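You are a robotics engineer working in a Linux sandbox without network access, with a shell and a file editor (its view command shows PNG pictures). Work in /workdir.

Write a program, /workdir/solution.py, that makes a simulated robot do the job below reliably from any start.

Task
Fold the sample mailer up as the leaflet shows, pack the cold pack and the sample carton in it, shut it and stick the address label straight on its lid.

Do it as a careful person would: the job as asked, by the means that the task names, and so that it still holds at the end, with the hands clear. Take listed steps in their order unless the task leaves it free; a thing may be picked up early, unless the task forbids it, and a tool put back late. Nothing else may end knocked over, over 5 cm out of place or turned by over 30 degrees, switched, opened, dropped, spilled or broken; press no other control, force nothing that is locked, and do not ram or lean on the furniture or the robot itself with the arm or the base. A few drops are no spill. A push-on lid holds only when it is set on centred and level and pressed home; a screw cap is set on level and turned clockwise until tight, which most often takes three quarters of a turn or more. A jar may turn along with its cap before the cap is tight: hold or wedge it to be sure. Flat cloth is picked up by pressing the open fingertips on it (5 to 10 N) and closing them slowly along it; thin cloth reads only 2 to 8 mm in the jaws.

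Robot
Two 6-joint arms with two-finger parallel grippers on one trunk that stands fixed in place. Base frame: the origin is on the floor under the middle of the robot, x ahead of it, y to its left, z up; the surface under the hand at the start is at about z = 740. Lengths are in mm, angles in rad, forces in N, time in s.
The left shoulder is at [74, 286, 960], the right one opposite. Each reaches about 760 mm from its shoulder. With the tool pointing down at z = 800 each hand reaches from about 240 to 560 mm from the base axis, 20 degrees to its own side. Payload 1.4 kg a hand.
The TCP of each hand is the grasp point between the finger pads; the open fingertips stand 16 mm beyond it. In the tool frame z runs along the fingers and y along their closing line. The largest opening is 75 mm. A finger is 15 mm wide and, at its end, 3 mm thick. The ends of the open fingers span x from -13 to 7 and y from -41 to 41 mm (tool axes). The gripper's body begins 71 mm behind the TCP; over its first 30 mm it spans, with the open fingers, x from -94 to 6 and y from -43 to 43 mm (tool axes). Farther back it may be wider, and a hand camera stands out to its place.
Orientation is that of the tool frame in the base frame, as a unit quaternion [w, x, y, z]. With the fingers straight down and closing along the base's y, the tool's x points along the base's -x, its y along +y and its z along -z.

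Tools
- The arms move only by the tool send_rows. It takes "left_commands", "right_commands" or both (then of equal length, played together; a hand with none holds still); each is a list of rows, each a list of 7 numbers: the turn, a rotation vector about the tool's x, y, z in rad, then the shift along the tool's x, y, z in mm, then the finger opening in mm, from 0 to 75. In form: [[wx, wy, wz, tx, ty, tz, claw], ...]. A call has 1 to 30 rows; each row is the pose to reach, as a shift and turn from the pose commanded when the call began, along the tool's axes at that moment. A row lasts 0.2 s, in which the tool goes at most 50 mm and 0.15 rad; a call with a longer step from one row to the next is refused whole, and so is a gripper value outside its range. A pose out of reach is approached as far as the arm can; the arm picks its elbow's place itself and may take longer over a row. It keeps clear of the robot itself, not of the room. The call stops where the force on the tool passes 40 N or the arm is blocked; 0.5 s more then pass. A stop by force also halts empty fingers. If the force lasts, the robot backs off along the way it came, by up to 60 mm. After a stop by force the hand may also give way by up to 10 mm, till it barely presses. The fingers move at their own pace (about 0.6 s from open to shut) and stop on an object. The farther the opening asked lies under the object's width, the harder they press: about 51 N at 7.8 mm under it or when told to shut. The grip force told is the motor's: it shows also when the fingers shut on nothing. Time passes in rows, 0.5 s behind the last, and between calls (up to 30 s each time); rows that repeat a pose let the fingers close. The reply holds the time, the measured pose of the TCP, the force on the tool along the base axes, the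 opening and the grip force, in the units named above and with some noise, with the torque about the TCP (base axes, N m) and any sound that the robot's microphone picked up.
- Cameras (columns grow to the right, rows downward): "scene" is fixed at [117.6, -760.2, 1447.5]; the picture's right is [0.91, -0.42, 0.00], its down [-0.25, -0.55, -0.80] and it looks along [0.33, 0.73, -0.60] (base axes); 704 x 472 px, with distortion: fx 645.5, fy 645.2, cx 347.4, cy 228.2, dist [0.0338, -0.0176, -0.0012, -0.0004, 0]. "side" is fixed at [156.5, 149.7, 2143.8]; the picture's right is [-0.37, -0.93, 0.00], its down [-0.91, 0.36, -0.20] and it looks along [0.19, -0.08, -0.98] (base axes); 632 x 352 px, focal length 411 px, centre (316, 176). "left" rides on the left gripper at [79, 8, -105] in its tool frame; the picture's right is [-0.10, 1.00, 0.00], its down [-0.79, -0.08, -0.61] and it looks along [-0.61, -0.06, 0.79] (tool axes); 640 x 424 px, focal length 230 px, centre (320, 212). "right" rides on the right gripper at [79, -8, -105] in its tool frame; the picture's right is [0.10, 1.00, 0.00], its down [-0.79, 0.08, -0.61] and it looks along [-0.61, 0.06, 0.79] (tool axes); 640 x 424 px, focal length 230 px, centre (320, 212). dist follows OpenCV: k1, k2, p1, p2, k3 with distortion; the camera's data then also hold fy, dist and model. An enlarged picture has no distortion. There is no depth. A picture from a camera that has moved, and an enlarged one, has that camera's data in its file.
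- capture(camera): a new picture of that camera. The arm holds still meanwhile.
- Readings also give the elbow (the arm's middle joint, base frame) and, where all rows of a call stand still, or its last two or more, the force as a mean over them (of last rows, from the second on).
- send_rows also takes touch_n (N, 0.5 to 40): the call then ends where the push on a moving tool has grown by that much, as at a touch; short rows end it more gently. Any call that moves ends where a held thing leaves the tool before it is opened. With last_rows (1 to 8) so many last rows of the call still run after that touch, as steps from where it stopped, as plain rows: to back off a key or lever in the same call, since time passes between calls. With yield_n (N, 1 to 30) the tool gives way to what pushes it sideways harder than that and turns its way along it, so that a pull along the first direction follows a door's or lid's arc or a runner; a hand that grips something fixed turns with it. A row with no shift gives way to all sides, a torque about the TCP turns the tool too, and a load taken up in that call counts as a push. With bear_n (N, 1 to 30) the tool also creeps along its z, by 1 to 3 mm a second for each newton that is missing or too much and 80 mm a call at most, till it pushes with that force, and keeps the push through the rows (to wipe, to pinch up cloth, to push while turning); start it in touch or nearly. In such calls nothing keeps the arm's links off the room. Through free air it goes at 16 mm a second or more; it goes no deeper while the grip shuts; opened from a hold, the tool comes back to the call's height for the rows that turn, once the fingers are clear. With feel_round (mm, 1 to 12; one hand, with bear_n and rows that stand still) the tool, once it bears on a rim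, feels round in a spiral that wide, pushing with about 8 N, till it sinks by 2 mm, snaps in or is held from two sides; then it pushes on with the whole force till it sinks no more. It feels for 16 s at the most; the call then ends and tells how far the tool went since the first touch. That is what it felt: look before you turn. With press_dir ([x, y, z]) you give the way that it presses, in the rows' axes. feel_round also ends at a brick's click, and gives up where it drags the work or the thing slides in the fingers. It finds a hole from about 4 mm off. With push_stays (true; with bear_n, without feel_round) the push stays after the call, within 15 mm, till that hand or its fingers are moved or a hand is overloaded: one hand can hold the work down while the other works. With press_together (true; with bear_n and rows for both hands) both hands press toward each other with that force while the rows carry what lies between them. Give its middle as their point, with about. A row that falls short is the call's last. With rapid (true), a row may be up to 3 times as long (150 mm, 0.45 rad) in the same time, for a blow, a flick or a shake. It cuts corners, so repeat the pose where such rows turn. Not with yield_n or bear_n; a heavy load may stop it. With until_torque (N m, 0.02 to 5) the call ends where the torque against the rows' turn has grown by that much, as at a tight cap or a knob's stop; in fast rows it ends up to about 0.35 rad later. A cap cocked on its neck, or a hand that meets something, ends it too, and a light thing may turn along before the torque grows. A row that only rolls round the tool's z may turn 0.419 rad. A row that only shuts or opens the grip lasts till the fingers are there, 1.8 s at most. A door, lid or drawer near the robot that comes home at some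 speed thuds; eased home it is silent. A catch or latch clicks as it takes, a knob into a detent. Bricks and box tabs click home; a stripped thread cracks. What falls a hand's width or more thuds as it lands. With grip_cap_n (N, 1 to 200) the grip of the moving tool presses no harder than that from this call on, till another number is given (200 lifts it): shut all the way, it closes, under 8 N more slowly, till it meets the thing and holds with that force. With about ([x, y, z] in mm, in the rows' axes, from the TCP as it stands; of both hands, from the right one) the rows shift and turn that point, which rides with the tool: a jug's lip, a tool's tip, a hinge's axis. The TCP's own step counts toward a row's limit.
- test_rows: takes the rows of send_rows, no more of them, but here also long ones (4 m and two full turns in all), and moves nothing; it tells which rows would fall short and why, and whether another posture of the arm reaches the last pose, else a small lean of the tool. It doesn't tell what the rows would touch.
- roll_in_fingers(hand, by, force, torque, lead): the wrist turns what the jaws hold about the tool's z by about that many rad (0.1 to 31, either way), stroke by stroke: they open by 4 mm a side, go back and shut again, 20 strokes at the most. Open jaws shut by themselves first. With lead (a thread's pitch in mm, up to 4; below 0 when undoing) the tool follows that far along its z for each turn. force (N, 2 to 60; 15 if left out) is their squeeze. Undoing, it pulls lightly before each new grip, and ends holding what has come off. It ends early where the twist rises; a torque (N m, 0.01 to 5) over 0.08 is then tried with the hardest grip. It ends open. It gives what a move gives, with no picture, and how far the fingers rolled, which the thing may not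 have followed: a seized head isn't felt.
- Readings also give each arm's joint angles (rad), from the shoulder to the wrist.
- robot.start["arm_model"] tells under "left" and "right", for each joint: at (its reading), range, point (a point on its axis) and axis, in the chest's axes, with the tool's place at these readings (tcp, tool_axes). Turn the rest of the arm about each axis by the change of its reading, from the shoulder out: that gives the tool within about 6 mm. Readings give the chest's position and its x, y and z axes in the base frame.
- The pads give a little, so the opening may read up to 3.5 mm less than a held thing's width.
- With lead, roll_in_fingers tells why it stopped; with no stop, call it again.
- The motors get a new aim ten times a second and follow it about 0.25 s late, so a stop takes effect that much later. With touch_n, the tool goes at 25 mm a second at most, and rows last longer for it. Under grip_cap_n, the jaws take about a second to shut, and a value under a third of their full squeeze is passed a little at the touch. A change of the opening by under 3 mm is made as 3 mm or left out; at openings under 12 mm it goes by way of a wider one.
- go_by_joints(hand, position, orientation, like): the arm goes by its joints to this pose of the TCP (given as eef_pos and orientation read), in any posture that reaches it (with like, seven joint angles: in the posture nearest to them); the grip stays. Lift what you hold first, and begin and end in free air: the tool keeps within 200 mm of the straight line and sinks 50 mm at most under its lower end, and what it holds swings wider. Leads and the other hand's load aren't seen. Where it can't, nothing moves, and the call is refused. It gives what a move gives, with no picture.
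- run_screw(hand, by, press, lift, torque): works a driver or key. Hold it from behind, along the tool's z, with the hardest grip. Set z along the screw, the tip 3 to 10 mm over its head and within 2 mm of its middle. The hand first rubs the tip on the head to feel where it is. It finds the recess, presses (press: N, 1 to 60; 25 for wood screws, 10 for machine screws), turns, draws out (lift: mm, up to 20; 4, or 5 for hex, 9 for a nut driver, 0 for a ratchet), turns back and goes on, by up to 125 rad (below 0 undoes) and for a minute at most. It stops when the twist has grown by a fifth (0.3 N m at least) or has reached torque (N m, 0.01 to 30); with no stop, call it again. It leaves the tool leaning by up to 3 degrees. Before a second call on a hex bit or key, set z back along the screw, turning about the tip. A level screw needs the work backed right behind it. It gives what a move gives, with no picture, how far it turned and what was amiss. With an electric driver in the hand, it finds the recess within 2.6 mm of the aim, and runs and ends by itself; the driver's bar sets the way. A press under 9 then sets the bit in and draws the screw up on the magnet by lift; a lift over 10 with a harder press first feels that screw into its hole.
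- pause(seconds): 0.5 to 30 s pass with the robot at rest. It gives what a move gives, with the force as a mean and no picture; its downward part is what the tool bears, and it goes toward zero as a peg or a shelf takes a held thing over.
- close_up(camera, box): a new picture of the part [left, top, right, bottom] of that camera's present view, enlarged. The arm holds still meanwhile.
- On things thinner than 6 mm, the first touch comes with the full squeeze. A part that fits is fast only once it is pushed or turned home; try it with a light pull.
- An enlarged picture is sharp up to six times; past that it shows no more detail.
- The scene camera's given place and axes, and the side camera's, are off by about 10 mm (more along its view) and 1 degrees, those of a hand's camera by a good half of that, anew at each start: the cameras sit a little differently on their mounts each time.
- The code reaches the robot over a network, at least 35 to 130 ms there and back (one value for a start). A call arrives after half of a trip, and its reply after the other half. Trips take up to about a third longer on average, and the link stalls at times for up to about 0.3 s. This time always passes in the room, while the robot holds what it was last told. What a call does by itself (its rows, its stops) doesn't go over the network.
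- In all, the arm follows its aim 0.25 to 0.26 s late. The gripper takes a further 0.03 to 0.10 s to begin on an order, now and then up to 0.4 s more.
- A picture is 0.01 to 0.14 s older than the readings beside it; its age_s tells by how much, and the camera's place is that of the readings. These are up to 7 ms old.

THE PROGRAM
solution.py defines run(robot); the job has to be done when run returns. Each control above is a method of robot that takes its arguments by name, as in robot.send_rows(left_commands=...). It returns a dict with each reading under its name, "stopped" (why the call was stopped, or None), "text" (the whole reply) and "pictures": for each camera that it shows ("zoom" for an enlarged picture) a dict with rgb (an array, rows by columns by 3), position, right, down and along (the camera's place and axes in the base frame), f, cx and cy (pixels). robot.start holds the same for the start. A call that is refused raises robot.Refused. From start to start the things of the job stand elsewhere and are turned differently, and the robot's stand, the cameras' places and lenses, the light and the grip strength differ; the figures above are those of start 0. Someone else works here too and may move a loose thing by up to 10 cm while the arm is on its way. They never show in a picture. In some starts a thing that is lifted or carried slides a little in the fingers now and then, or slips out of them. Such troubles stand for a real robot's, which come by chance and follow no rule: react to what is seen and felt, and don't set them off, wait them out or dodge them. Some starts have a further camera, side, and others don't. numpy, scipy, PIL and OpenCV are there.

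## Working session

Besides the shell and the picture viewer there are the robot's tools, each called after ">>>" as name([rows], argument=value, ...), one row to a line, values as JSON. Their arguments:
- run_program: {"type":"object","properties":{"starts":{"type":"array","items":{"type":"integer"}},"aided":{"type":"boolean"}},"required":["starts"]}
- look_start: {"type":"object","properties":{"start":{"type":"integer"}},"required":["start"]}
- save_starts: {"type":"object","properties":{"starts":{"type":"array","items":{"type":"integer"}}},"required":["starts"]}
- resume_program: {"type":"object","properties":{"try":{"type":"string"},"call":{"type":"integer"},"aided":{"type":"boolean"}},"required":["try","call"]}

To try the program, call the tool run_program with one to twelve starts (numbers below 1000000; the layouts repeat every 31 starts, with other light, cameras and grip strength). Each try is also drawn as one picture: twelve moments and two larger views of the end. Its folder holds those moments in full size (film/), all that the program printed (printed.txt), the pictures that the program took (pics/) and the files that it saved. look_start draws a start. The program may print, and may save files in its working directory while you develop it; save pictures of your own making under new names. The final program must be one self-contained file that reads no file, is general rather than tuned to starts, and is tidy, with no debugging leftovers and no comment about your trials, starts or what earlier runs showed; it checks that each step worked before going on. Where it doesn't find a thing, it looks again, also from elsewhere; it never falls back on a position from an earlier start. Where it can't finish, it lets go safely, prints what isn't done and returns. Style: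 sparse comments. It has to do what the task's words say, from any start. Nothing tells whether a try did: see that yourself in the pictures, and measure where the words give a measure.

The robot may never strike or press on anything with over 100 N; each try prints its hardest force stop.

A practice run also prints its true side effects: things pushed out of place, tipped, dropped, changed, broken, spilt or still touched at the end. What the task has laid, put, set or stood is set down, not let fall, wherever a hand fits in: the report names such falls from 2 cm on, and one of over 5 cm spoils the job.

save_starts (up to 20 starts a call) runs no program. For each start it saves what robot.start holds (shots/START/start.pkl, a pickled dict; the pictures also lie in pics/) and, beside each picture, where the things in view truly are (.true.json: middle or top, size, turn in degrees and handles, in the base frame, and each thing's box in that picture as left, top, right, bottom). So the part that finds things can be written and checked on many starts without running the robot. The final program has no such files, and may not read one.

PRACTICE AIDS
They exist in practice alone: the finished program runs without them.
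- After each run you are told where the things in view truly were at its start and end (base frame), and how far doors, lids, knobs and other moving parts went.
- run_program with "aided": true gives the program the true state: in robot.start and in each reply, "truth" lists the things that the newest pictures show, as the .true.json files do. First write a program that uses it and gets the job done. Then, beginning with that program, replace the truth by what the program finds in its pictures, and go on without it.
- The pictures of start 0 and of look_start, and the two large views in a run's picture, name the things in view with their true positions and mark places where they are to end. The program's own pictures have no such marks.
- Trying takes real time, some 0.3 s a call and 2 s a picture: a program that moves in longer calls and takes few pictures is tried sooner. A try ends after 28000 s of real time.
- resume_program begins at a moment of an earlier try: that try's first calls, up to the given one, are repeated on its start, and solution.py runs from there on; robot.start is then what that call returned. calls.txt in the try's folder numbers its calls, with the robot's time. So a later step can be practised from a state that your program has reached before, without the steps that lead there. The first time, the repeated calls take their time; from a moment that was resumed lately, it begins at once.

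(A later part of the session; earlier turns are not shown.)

View /workdir/tmp/m.png

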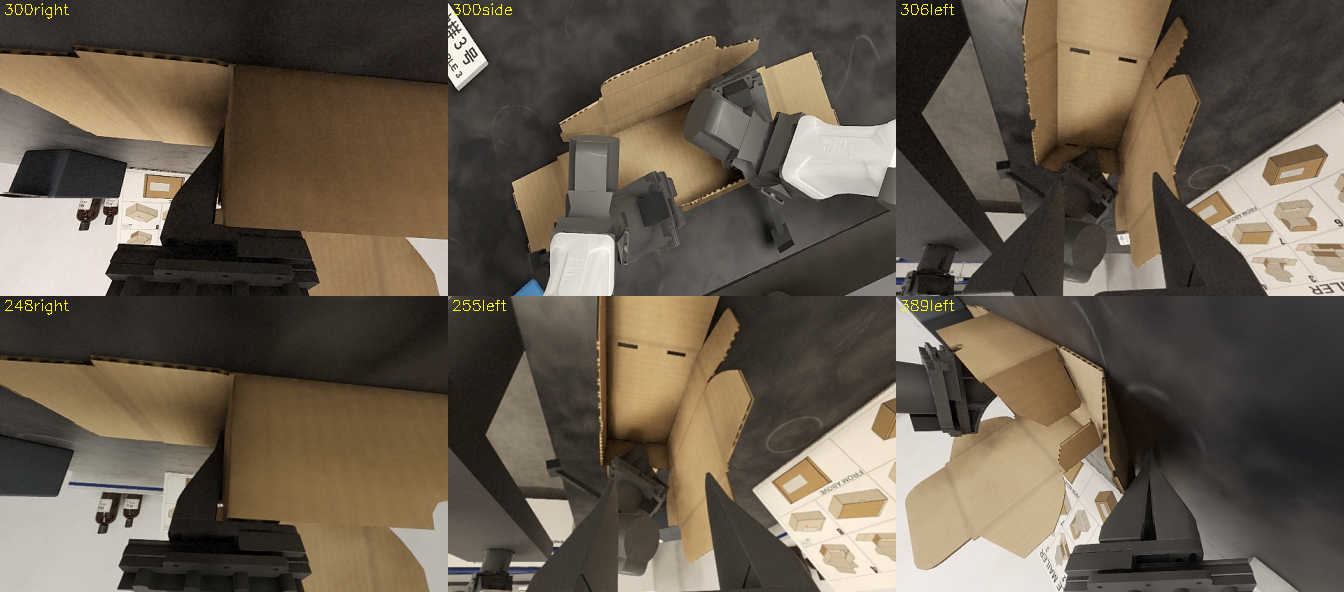

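```bash
cd /workdir; wc -l src/*.py; cat src/a_geom.py src/b_arm.py
```

```text
   209 src/a_geom.py
   199 src/b_arm.py
   255 src/c_vis.py
   109 src/d_cal.py
    72 src/e_box.py
   159 src/e_fit.py
   140 src/f_room.py
    72 src/f_way.py
   236 src/g_bench.py
   228 src/h_setup.py
   322 src/i_fold.py
    86 src/j_pack.py
   107 src/k_shut.py
   119 src/l_label.py
    39 src/m_run.py
  2352 total
"""Folds the sample mailer, packs it, shuts it and sticks the address label on its lid."""
import contextlib
import functools

import cv2
import numpy as np
from scipy.sparse.csgraph import dijkstra
from scipy.spatial.transform import Rotation

HANDS = ("left", "right")
SIDE = {"left": 1, "right": -1}
TABLE = 740.0
CARD = 2.7
UP = np.array([0.0, 0.0, 1.0])


class Trouble(Exception):
    """A step that could not be done."""


class Miss(Trouble):
    """A try that went wrong and has left the hand free for another."""


# ---------------------------------------------------------------- geometry

def vec(*v):
    return np.array(v, float)


def unit(v):
    return np.asarray(v, float) / np.linalg.norm(v)


def rot(v):
    return cv2.Rodrigues(np.asarray(v, float))[0]


def rotvec(R):
    return Rotation.from_matrix(R).as_rotvec()


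def rx(deg):
    return rot([np.radians(deg), 0, 0])


def ry(deg):
    return rot([0, np.radians(deg), 0])


def rz(deg):
    return rot([0, 0, np.radians(deg)])


def pose(R=np.eye(3), p=(0, 0, 0)):
    T = np.eye(4)
    T[:3, :3], T[:3, 3] = R, p
    return T


def shift(*p):
    return pose(p=p)


def twist(v):
    return pose(rot(v[:3]), v[3:6])


def inv(T):
    return pose(T[:3, :3].T, -T[:3, :3].T @ T[:3, 3])


def tf(T, X):
    return np.asarray(X, float) @ T[:3, :3].T + T[:3, 3]


def flat(x, y, yaw, z=TABLE):
    return pose(rz(yaw), (x, y, z))


def about(point, R):
    return shift(*point) @ pose(R) @ shift(*-vec(*point))


def raised(T, height):
    return shift(0, 0, height) @ T


def backed(T, distance):
    return T @ shift(0, 0, -distance)


def yaw_of(T):
    return np.degrees(np.arctan2(T[1, 0], T[0, 0]))


def wrap(deg, period=360):
    return (deg + period / 2) % period - period / 2


def between(A, B, s):
    return pose(A[:3, :3] @ rot(s * rotvec(A[:3, :3].T @ B[:3, :3])), A[:3, 3] + s * (B[:3, 3] - A[:3, 3]))


def apart(A, B):
    return np.linalg.norm(B[:3, 3] - A[:3, 3]), np.linalg.norm(rotvec(A[:3, :3].T @ B[:3, :3]))


def best(options):
    """The option with the highest score, which comes first in it."""
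    return max(options, key=lambda option: option[0])


def line(A, B, step, turn=0.11):
    d, a = apart(A, B)
    n = max(1, int(np.ceil(max(d / step, a / turn))))
    return [between(A, B, (i + 1) / n) for i in range(n)]


# ---------------------------------------------------------------- arm kinematics
# Poses are those of the tip frame: tool axes, origin between the ends of the fingers.

LOW = vec(-2.583, -1.536, 0.035, -1.536, 0.035, -2.059)
HIGH = vec(3.019, 2.059, 3.054, 1.536, 3.107, 2.059)
Q0 = vec(0, 0, np.pi / 2, np.pi / 2, np.pi / 2, 0)
JOINTS = np.array([[0, 0, 0], [20, 0, 0], [20, 0, 264], [265, 0, 324], [265, 0, 250], [265, 0, 214.7]], float)
MASSES = ((1, 1.47, (20, 0, 132)), (2, 0.98, (140, 0, 318)), (3, 0.47, (295, 0, 272)),
          (4, 0.40, (265, 0, 245)), (5, 0.65, (265, 0, 170)))
DOWN = np.diag([-1.0, 1.0, -1.0])
TIP = shift(0, 0, 16)
STIFFNESS = vec(80, 80, 80, 10, 10, 10)


def shoulder(hand):
    return vec(60, 300 * SIDE[hand], 960)


def links(hand, q):
    """The links' displacements from the reference posture, and the joints' points and axes."""
    s = SIDE[hand]
    axes = np.array([[0, 0, -s], [0, 1, 0], [0, 1, 0], [0, 1, 0], [s, 0, 0], [0, 0, s]], float)
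    T, frames, points, dirs = pose(p=shoulder(hand)), [], [], []
    for P, axis, angle in zip(JOINTS, axes, q - Q0):
        points.append(tf(T, P))
        dirs.append(T[:3, :3] @ axis)
        R = rot(axis * angle)
        T = T @ pose(R, P - R @ P)
        frames.append(T)
    return frames, np.array(points), np.array(dirs)


def forward(hand, q):
    return links(hand, q)[0][-1] @ pose(DOWN, (221, 0, 67.7))


def inverse(hand, T):
    s, R = SIDE[hand], T[:3, :3]
    W = T[:3, 3] - 44 * R[:, 0] - 182.3 * R[:, 2] - shoulder(hand)
    azimuth = np.arctan2(W[1], W[0])
    L = rot([0, 0, -azimuth]) @ R @ DOWN
    pitch, lean, roll = np.arctan2(L[0, 2], L[2, 2]), -np.arcsin(np.clip(L[1, 2], -1, 1)), np.arctan2(L[1, 0], L[1, 1])
    r, z = np.hypot(W[0], W[1]) - 20 + 74 * np.sin(pitch), W[2] + 74 * np.cos(pitch)
    upper, lower = 264, np.hypot(245, 60)
    cosine = (r * r + z * z - upper ** 2 - lower ** 2) / (2 * upper * lower)
    if abs(cosine) > 1:
        return None
    bend = np.arccos(cosine)
    q2 = np.arctan2(r, z) - np.arctan2(lower * np.sin(bend), upper + lower * np.cos(bend))
    q3 = bend - np.arctan2(245, 60)
    return vec(-s * azimuth, q2, q3, pitch - q2 - q3, s * lean, s * roll) + Q0


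def margin(hand, T):
    """How far, in rad, the joints stay from their ends (and the elbow from straight) at this pose."""
    q = inverse(hand, T)
    return -1.0 if q is None else min((q - LOW).min(), (HIGH - q).min(), q[2] - 0.45)


def swing(hand, A, B):
    """The poses from A to B with all joints turning evenly."""
    a, b = inverse(hand, A), inverse(hand, B)
    if a is None or b is None:
        raise Trouble(f"the {hand} hand does not reach {B[:3, 3].round()}")
    n = int(max(abs(b - a).max() / 0.11, apart(A, B)[0] / 40)) + 1
    return [forward(hand, a + (b - a) * (i + 1) / n) for i in range(n)]


def gravity(hand, q):
    frames, points, dirs = links(hand, q)
    torque = np.zeros(6)
    for k, mass, centre in MASSES:
        arm = tf(frames[k], centre) - points[:k + 1]
        torque[:k + 1] += 9.81e-3 * mass * (arm[:, 0] * dirs[:k + 1, 1] - arm[:, 1] * dirs[:k + 1, 0])
    return torque


def jacobian(hand, q):
    """Metres of tip travel per rad, one row a joint."""
    frames, points, dirs = links(hand, q)
    return np.cross(dirs, tf(frames[-1], (221, 0, 67.7)) - points) / 1000


def camera_mount(hand):
    s = SIDE[hand]
    z = unit([-0.6103, -0.0593 * s, 0.79])
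    x = vec(-0.0973 * s, 0.9953, 0)
    x = unit(x - z * (x @ z))
    return pose(np.stack([x, np.cross(z, x), z], 1) @ rx(0.08), (79.1, 7.6 * s, -121.1))


# ---------------------------------------------------------------- motion

FLEX = np.radians([0, 0.05, 0.1, 0.38, 0.6, 0])
LASH = np.radians([0.175, 0.11, 0.03, 0.095, 0.125, 0.12])


class Arm:
    """One arm: its calibration, and commands that lead the joints by their friction."""

    def __init__(self, hand):
        self.hand = hand
        self.offsets = np.zeros(6)
        self.base = np.eye(4)
        self.mount = camera_mount(hand)
        self.friction = np.ones(6)
        self.bias = vec(0, -4, 2, 0, 0, 0) / 1000
        self.sense = np.zeros(6)
        self.claw, self.astray = 75.0, False
        self.q = self.aim = self.command = self.goal = None
        self.force = np.zeros(3)
        self.gap = 75.0

    def band(self, q):
        return self.friction * vec(7, 3 + 2.2 * abs(gravity(self.hand, q)[1]), 13, 15, 14.5, 15.5) / 1000

    def error(self, q, sense):
        return self.offsets + FLEX * gravity(self.hand, q) - LASH * sense

    def true(self, q=None):
        q = self.q if q is None else q
        return self.base @ forward(self.hand, q + self.error(q, self.sense))

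    def solids(self):
        """Boxes round the fingers, the gripper, its camera and the links."""
        q, half = self.q + self.error(self.q, self.sense), self.gap / 2
        T, frames = self.true(), [self.base @ F for F in links(self.hand, q)[0]]
        fingers = [solid(T, (back, s * (half - 1), -far), (8, s * (half + thick), -near)) for s in (-1, 1)
                   for back, thick, near, far in ((-14, 8, -1, 18), (-28, 14, 18, 42), (-62, 22, 42, 87))]
        return fingers + [
            solid(T, (-94, -52, -125), (6, 52, -80)), solid(T, (-80, -36, -230), (-8, 36, -125)),
            solid(T, (6, -22, -138), (96, 22, -108)), solid(frames[3], (230, -38, 220), (325, 38, 360)),
            solid(frames[2], (-20, -38, 240), (290, 38, 360)), solid(frames[1], (-25, -45, -40), (65, 45, 290))]

    def solve(self, T):
        q = inverse(self.hand, inv(self.base) @ T)
        if q is None:
            raise Trouble(f"the {self.hand} hand does not reach {T[:3, 3].round()}")
        return q - self.error(q, 0)

    def lead(self, T, force):
        """The joint command that brings the tip to T and makes it push with the force."""
        q = self.solve(T)
        step = q + LASH * self.sense - self.aim
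        self.sense = np.where(step * self.sense < -0.0015, -self.sense, np.where(self.sense == 0, np.sign(step), self.sense))
        q = q + LASH * self.sense
        self.aim = np.where((q - self.aim) * self.sense > 0, q, self.aim)
        self.goal, self.force = T, force
        push = jacobian(self.hand, q) @ force / STIFFNESS
        return np.clip(q + self.band(q) * self.sense + self.bias + push, LOW + 0.005, HIGH - 0.005)

    def learn(self, travel):
        """Refines the friction of the joints that have just run freely."""
        lag = self.command - self.q
        wrong = lag - self.band(self.q) * self.sense - self.bias
        ran = (travel * self.sense > 0.02) & (abs(wrong) < 0.02)
        self.friction += np.where(ran, 0.15 * wrong * self.sense * self.friction / self.band(self.q), 0)
        self.bias += np.where(ran, 0.15 * wrong, 0)


class Rig:
    """Both arms and the cameras."""

    def __init__(self, robot):
        self.robot = robot
        self.arms = {hand: Arm(hand) for hand in HANDS}
        self.mounts = {name: np.eye(4) for name in robot.start["pictures"] if name not in HANDS}
        self.heard = ""
        self.take(robot.start)
        for hand, arm in self.arms.items():
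            arm.aim = arm.command = arm.q
            arm.goal = arm.true()
        self.lenses = {name: View(picture, name, self) for name, picture in robot.start["pictures"].items()}

    def take(self, reply):
        self.reply = reply
        self.heard += "".join(row for row in reply["text"].splitlines() if row.startswith("heard"))
        for hand, arm in self.arms.items():
            arm.q = np.delete(reply[hand + "_joint angles"], 2)
            arm.gap = reply[hand + "_finger_gap"]

    def tip(self, hand):
        return self.arms[hand].true()

    def shortfall(self, hand):
        """The force that would still be needed to bring the tip to its goal."""
        arm = self.arms[hand]
        J = jacobian(hand, arm.q)
        give = 1000 * J.T @ (J / STIFFNESS[:, None])
        return np.linalg.solve(give + 1.5 * np.eye(3), (arm.goal - arm.true())[:3, 3])

    def jump(self, hand, T):
        """Goes by the joints; this also tells the commanded pose anew."""
        arm = self.arms[hand]
        q = arm.solve(T)
        tcp = forward(hand, q) @ inv(TIP)
        self.take(self.robot.go_by_joints(
            hand=hand, position=tcp[:3, 3].tolist(), like=np.insert(q, 2, 0).tolist(),
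            orientation=np.roll(Rotation.from_matrix(tcp[:3, :3]).as_quat(), 1).tolist()))
        arm.command, arm.aim, arm.goal, arm.force = q, arm.q, T, np.zeros(3)
        arm.sense, arm.astray = np.sign(q - arm.q), False

    def send(self, commands, **options):
        """Plays joint commands, each with an opening, as rows of both hands together."""
        count = max(len(c) for c in commands.values())
        last = {hand: (self.arms[hand].command, self.arms[hand].claw) for hand in commands}
        steps = []
        for i in range(count):
            now = {hand: c[min(i, len(c) - 1)] for hand, c in commands.items()}
            spans = [apart(forward(h, last[h][0]) @ inv(TIP), forward(h, now[h][0]) @ inv(TIP)) for h in now]
            n = int(max(max(d / 46, a / 0.138) for d, a in spans)) + 1
            for k in range(1, n + 1):
                steps.append({h: (last[h][0] + (now[h][0] - last[h][0]) * k / n, now[h][1]) for h in now})
            last = now
        for i in range(0, len(steps), 30):
            chunk, rows = steps[i:i + 30], {}
            for hand in commands:
                origin = TIP @ inv(forward(hand, self.arms[hand].command))
                moves = [(origin @ forward(hand, s[hand][0]) @ inv(TIP), s[hand][1]) for s in chunk]
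                rows[hand + "_commands"] = [[*rotvec(D[:3, :3]).tolist(), *D[:3, 3].tolist(), float(c)] for D, c in moves]
            self.take(self.robot.send_rows(**rows, **options))
            for hand in commands:
                self.arms[hand].command, self.arms[hand].claw = chunk[-1][hand]
            halted = [hand for hand in commands if self.reply["stopped"] or f"{hand} hand out of reach" in self.reply["text"]]
            for arm in map(self.arms.get, halted):
                lag = 0 if self.reply["stopped"] else arm.band(arm.q) * arm.sense + arm.bias
                arm.command, arm.aim, arm.goal, arm.astray = arm.q + lag, arm.q, arm.true(), True
            if halted:
                return False
        return True

    def follow(self, hand, legs, free=False, brace=None, **options):
        """Moves the hand through legs made by to(); the hand named as brace pushes back."""
        arm, rows, pushes = self.arms[hand], [], []
        arm.aim, claw = arm.q if free else arm.aim, arm.claw
        for T, step, force, opening, hold in legs:
            T = arm.goal if T is None else T
            claw, begin = claw if opening is None else opening, arm.force
            poses = line(arm.goal, T, step, min(0.11, 0.02 + 0.006 * step)) if step else swing(hand, arm.goal, T)
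            poses = poses if len(poses) > 1 or np.linalg.norm(force - begin) < 4 else poses * 2
            for i, P in enumerate(poses):
                rows.append((arm.lead(P, begin + (force - begin) * (i + 1) / len(poses)), claw))
                pushes.append(arm.force)
            rows += rows[-1:] * hold
            pushes += pushes[-1:] * hold
        commands = {hand: rows}
        if brace:
            holder = self.arms[brace]
            commands[brace] = [(holder.lead(holder.goal, vec(*(-0.55 * push[:2]), holder.force[2])), holder.claw) for push in pushes]
        done = self.send(commands, **options)
        if done and free:
            arm.learn(rows[-1][0] - rows[max(0, len(rows) - 4)][0])
        return done

    def settle(self, hand, within=1.0):
        """Takes out what is left of the error in free air."""
        arm = self.arms[hand]
        for _ in range(3):
            if np.linalg.norm(arm.true()[:3, 3] - arm.goal[:3, 3]) < within:
                break
            left = arm.solve(arm.goal) + LASH * arm.sense - arm.q
            turn = (left * arm.sense < 0) & (abs(left) > 0.002)
            arm.sense = np.where(turn, -arm.sense, arm.sense)
            arm.aim = arm.solve(arm.goal) + LASH * arm.sense
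            turned = arm.aim + 0.9 * arm.band(arm.q) * arm.sense + arm.bias
            self.send({hand: [(np.where(turn, turned, arm.command + np.clip(left, -0.02, 0.02)), arm.claw)] * 2})

    def look(self, camera):
        return View(self.robot.capture(camera=camera)["pictures"][camera], camera, self)

    def zoom(self, camera, points):
        """An enlarged picture that takes in the points, or None where the camera does not face them."""
        lens = self.lenses[camera]
        place = self.tip(camera) @ self.arms[camera].mount if camera in HANDS else self.mounts[camera] @ lens.told
        X = tf(inv(place), points)
        uv, size = lens.pixels(X), vec(*lens.size)
        if np.mean((X[:, 2] > 20) & lens.inside(uv)) < 0.2:
            return None
        low, high = np.clip(uv.min(0), 0, size), np.clip(uv.max(0), 0, size)
        half = size * np.clip(((high - low) / size).max(), 0.2, 1) / 2
        middle = np.clip((low + high) / 2, half, size - half)
        box = np.r_[middle - half, middle + half].round().astype(int).tolist()
        return View(self.robot.close_up(camera=camera, box=box)["pictures"]["zoom"], camera, self)


def to(T=None, step=30, force=(0, 0, 0), claw=None, hold=0):
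    """A leg of a path: its end, mm a row (0: by the joints), the push at its end, the opening, rows of rest."""
    return T, step, vec(*force), claw, hold
```

```bash
cd /workdir; cat src/e_box.py src/e_fit.py
```

```text
# ---------------------------------------------------------------- the mailer

def mirrored(points, s):
    return np.array([(s * x, y) for x, y in points], float)


def whole(half):
    return np.array(half + [(-x, y) for x, y in half[::-1]], float)


EAR = [(85, 62), (136, 62), (140.4, 65.8), (140.4, 103.5), (115.1, 117.4), (85, 119.4)]
WING = [(76.7, 123.5), (86, 125.3), (94, 128.7), (104, 135.7), (114.2, 146.2), (123.8, 159.3), (131.8, 172.4),
        (131.8, 210.2), (76.7, 230)]
INNER = [(158.1, -56), (220.1, -52.8), (220.1, 52.8), (158.1, 56)]

# Each panel: its parent, a point of its crease, the way from the crease into it, its outline. All as they lie flat.
PANELS = {
    "floor": (None, (0, 0), (1, 0), rectangle(-88.2, 88.2, -59, 59)),
    "front": ("floor", (0, -59), (0, -1), whole([(86.3, -59), (86.3, -121.3)] + HALF[4:0:-1])),
    "back": ("floor", (0, 59), (0, 1), rectangle(-86.3, 86.3, 59, 122.2)),
    "lid": ("back", (0, 122.2), (0, 1), rectangle(-78, 78, 122.2, 236.8)),
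    "tuck": ("lid", (0, 236.8), (0, 1), whole([(73, 236.8)] + HALF[-5:])),
}
for hand_name, sign in (("left", -1), ("right", 1)):
    PANELS.update({
        hand_name + " front ear": ("front", (85 * sign, 0), (sign, 0), mirrored(EAR, sign) * (1, -1)),
        hand_name + " back ear": ("back", (85 * sign, 0), (sign, 0), mirrored(EAR, sign)),
        hand_name + " outer": ("floor", (88.2 * sign, 0), (sign, 0), mirrored(rectangle(88.2, 151.4, -60.3, 60.3), sign)),
        hand_name + " top": (hand_name + " outer", (151.4 * sign, 0), (sign, 0), mirrored(rectangle(151.4, 158.1, -56, 56), sign)),
        hand_name + " inner": (hand_name + " top", (158.1 * sign, 0), (sign, 0), mirrored(INNER, sign)),
        hand_name + " wing": ("lid", (76.7 * sign, 0), (sign, 0), mirrored(WING, sign)),
    })


def frame(panel, angles):
    """Where a panel's flat coordinates go, in the mailer's frame, with the creases at these angles."""
    parent, (x, y), (dx, dy), _ = PANELS[panel]
    if parent is None:
        return np.eye(4)
    R, P = rot(np.radians(angles.get(panel, 0)) * vec(dy, -dx, 0)), vec(x, y, CARD / 2)
    return frame(parent, angles) @ pose(R, P - R @ P)


def spot(panel, angles, x, y, z=CARD / 2):
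    return tf(frame(panel, angles), (x, y, z))


def tool(point, heading=90.0, tilt=0.0, roll=0.0, lean=0.0):
    """A tip pose in the mailer's frame, for the left hand.

    The fingers tilt so that they point toward heading, and lean to its left. With no roll the jaws close across that
    heading and the camera is underneath; roll turns the hand counterclockwise as seen from above.
    """
    return pose(rz(heading) @ ry(-tilt) @ rx(lean) @ rz(roll) @ DOWN, point)


def for_hand(hand, T):
    """The left hand's pose, or its mirror image for the right hand."""
    return T if hand == "left" else np.diag([-1.0, 1, 1, 1]) @ T @ np.diag([1.0, -1, 1, 1])


@functools.cache
def hull(gap, depth=0):
    """Points on the hand, in the tip frame, from that far behind the tip on."""
    points = [(x, s * (gap / 2 + thick), -d) for d in range(depth, 88, 8) for s in (-1, 1) for thick in (0, 3 + 0.2 * d)
              for x in np.linspace(7, -13 - 0.75 * max(0, d - 25), 2 + d // 25)]
    points += [(x, y, z) for x in np.linspace(-94, 6, 5) for y in np.linspace(-52, 52, 5) for z in (-87, -117)]
    points += [(35 * np.cos(a) - 44, 35 * np.sin(a), z) for a in np.arange(8) * np.pi / 4 for z in range(-130, -231, -25)]
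    points += [(x, 0, -125) for x in (20, 40)] + [(79 + x, y, z - 121) for x in (-16, 16) for y in (-20, 20) for z in (-16, 12)]
    return np.array(points, float)


# ---------------------------------------------------------------- finding the partly folded mailer

CREASES = list(PANELS)[1:]


def lineage(panel):
    return [] if panel is None else [panel] + lineage(PANELS[panel][0])


def panel_rim(outline):
    """Points on an outline, each with its outward direction."""
    P, D = edge_points([outline], 5)
    return P, np.c_[D[:, 1], -D[:, 0]] * np.sign(cv2.contourArea(np.float32(outline), True))


RIMS = [panel_rim(outline) for *_, outline in PANELS.values()]
CHARTS = [cv2.fillPoly(np.zeros((640, 640), np.uint8), [np.int32(np.round((outline + 320) * 16))], 1, shift=4) for *_, outline in PANELS.values()]
MOVES = np.array([[crease in lineage(panel) for crease in CREASES] for panel in PANELS])


class Outlines:
    """The edges of the mailer's panels that a picture should show, and what it does show across them."""

    def __init__(self, view):
        rgb = cv2.GaussianBlur(view.rgb.astype(np.float32), (0, 0), 0.8)
        self.view, self.red, self.tint = view, rgb[..., 0].copy(), rgb[..., 0] - rgb[..., 2]
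        self.card, self.open = view.mask("card"), view.open()

    def expect(self, frames):
        """The edges' points, the directions across them, their panels, and which of them have no card behind."""
        eye, parts = self.view.pose[:3, 3], []
        for k, (F, (P, N)) in enumerate(zip(frames, RIMS)):
            e = tf(inv(F), eye)
            facing = np.sum((e[:2] - P) * N, 1) > 0
            X, side = np.c_[P, CARD * (facing != (e[2] > CARD / 2))], np.c_[N, 0 * facing]
            across = np.cross(X - e, np.c_[-N[:, 1], N[:, 0], 0 * facing])
            across /= np.linalg.norm(across, axis=1)[:, None]
            across *= np.sign(np.sum(across * (side + (0, 0, 1) * (X[:, 2:] - CARD / 2)), 1))[:, None]
            parts.append((tf(F, X), across @ F[:3, :3].T, np.full(len(P), k)))
        X, N, panel = map(np.concatenate, zip(*parts))
        shown = sample(self.open, self.view.project(X)) > 0.99
        X, N, panel = X[shown], N[shown], panel[shown]
        probes, behind = np.stack([X, X + 3 * N]), []
        for F, chart in zip(frames, CHARTS):
            e, ray = tf(inv(F), eye), (probes - eye) @ F[:3, :3]
            t = (CARD / 2 - e[2]) / (ray[..., 2] + 1e-9)
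            cell = np.clip(e[:2] + t[..., None] * ray[..., :2] + 320.5, 0, 639).astype(int)
            behind.append(np.where((t > 0) & (chart[cell[..., 1], cell[..., 0]] > 0), (t - 1) * np.linalg.norm(ray, axis=-1), np.inf))
        behind = np.array(behind)
        behind[panel, :, np.arange(len(X))] = np.inf
        depth, ground = behind[:, 1].min(0), behind[:, 1].argmin(0)
        normals = np.array([F[:3, 2] for F in frames])
        marked = (depth > 10) | (abs(np.sum(normals[panel] * normals[ground], 1)) < 0.85)
        kept = (behind[:, 0].min(0) > -4) & (depth > -5) & marked
        return X[kept], N[kept], panel[kept], np.isinf(depth[kept])

    def find(self, X, N, outer, reach):
        """For each point, how far across its edge the picture has one, and how clear that is (0 to 1)."""
        s = np.arange(-reach - 3, reach + 3.01, 0.5)
        u = self.view.project(X)
        pixels = u[:, None] + (self.view.project(X + N) - u)[:, None] * s[:, None]
        red, tint, card, free = (sample(image, pixels) for image in (self.red, self.tint, self.card, self.open))
        s, rows = s[6:-6], np.arange(len(X))
        silhouette = (tint[:, 4:-8] - tint[:, 8:-4]) * card[:, :-12] * (1 - card[:, 12:]) / (0.4 * tint.max(1, keepdims=True) + 8)
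        shading = abs(red[:, 4:-8] - red[:, 8:-4]) * card[:, :-12] / (0.3 * red.max(1, keepdims=True) + 8)
        drop = np.where(outer[:, None], silhouette, shading) * (free[:, 12:] > 0.99)
        k = np.clip(np.argmax(drop * (1 - 0.4 * abs(s) / reach), 1), 1, len(s) - 2)
        before, peak, after = drop[rows, k - 1], drop[rows, k], drop[rows, k + 1]
        offset = s[k] + 0.25 * np.clip((before - after) / np.minimum(before - 2 * peak + after, -1e-3), -2, 2)
        return offset, np.clip(1.5 * peak - 0.2, 0, 1) * np.where(outer, 1, 0.6)


def frames_of(M, angles):
    return [M @ frame(panel, angles) for panel in PANELS]


def mailer_points(M, angles):
    """Points on the rims and in the middles of all panels."""
    flat_points = [np.vstack([P[::3], P.mean(0)]) for P, _ in RIMS]
    return np.vstack([tf(F, np.c_[P, 0 * P[:, 0]]) for F, P in zip(frames_of(M, angles), flat_points)])


def search_place(pictures, M, angles, reach, turn):
    """The place near M at which the silhouette fits the card's colour best."""
    steps = np.arange(-reach, reach + 1, 5.0)
    shifts = np.array([(x, y, 0) for x in steps for y in steps])
    edges, options = [], []
    for picture in pictures:
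        X, N, _, outer = picture.expect(frames_of(M, angles))
        every = slice(None, None, 1 + int(outer.sum() / 120))
        if outer.any():
            edges.append((picture, tf(inv(M), np.stack([X - 4 * N, X + 4 * N])[:, outer][:, every])))
    for yaw in np.arange(-turn, turn + 1, 3.0):
        T, scores = M @ pose(rz(yaw)), -np.linalg.norm(shifts, axis=1) / 50 - abs(yaw) / 20
        for picture, probes in edges:
            inside, outside = sample(picture.card, picture.view.project(tf(T, probes)[:, None] + shifts[:, None]))
            scores = scores + np.sum(inside * (1 - outside), 1)
        options.append((scores.max(), shift(*shifts[scores.argmax()]) @ T))
    return best(options)[1]


def search_angle(pictures, M, angles, crease):
    """The angle of a crease at which the edges that move with it are seen best."""
    tried, scores = angles.get(crease, 0) + np.arange(-100, 101, 3.0), []
    tried = tried[(tried > -25) & (tried < 150)]
    for angle in tried:
        frames, score = frames_of(M, {**angles, crease: angle}), -abs(angle - angles.get(crease, 0)) / 25
        for picture in pictures:
            X, N, panel, outer = picture.expect(frames)
            own = MOVES[panel, CREASES.index(crease)]
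            if own.any():
                score += np.sum(picture.find(X[own], N[own], outer[own], 2)[1] - np.where(outer[own], 0.35, 0.17))
        scores.append(score)
    return tried[np.argmax(scores)]


def refine(pictures, M, angles, spreads, reaches):
    """Fits place and angles to the edges; also gives the share of the silhouette that then lies on one."""
    start, count = vec(*[angles.get(c, 0) for c in CREASES]), len(CREASES)
    stiffness = np.r_[1e-4, 1e-4, 1e-3, 1 / spreads ** 2, np.full(3 * len(pictures), 1.0)]
    x = np.zeros(len(stiffness))
    for reach in reaches:
        now = flat(*(M[:2, 3] + x[:2]), yaw_of(M) + x[2])
        frames = frames_of(now, dict(zip(CREASES, start + x[3:3 + count])))
        pivots = np.array([tf(F, (*p, CARD / 2)) for F, (_, p, _, _) in zip(frames, PANELS.values())])[1:]
        axes = np.array([F[:3, :3] @ (d[1], -d[0], 0) for F, (_, _, d, _) in zip(frames, PANELS.values())])[1:]
        rows = []
        for k, picture in enumerate(pictures):
            X, N, panel, outer = picture.expect(frames)
            if len(X):
                own = slice(3 + count + 3 * k, 6 + count + 3 * k)
                J = np.zeros((len(X), len(x)))
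                J[:, :2], J[:, own] = N[:, :2], N
                J[:, 2] = np.radians(np.cross(X - now[:3, 3], N)[:, 2])
                J[:, 3:3 + count] = np.radians(np.sum(np.cross(X[:, None] - pivots, N[:, None]) * axes, -1)) * MOVES[panel]
                rows.append((J, *picture.find(X + x[own], N, outer, reach), outer))
        if not rows:
            return M, angles, 0
        J, offset, clear, outer = map(np.concatenate, zip(*rows))
        step = np.zeros(len(x))
        for softness in (0.6, 0.35, 0.25, 0.25):
            w = 0.3 * clear / (1 + ((offset - J @ step) / (softness * reach + 0.3)) ** 2) ** 2
            step = np.linalg.solve(J.T @ (J * w[:, None]) + np.diag(stiffness), J.T @ (w * offset) - stiffness * x)
        x = x + step
    share = np.sum(outer & (clear > 0.2) & (abs(offset - J @ step) < 1.5)) / (outer.sum() + 20)
    return flat(*(M[:2, 3] + x[:2]), yaw_of(M) + x[2]), dict(zip(CREASES, start + x[3:3 + count])), share


def fit_mailer(views, M, angles, loose, far=False):
    """The mailer's place and angles, of which the loose ones may be far off, and how well they fit (0 to 1)."""
    pictures = [Outlines(view) for view in views]
    spreads = vec(*[15 if crease in loose else 5 for crease in CREASES])
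    M = search_place(pictures, M, angles, *((125, 36) if far else (30, 9)))
    M, rough, _ = refine(pictures, M, angles, spreads, (8, 6, 4))
    for crease in sorted(loose, key=lambda c: len(lineage(c))):
        rough[crease] = search_angle(pictures, M, {**rough, crease: angles.get(crease, 0)}, crease)
    return refine(pictures, M, {**angles, **{c: rough[c] for c in ("front", "back", "lid", *loose)}}, spreads, (8, 6, 4, 3, 2, 2))
```

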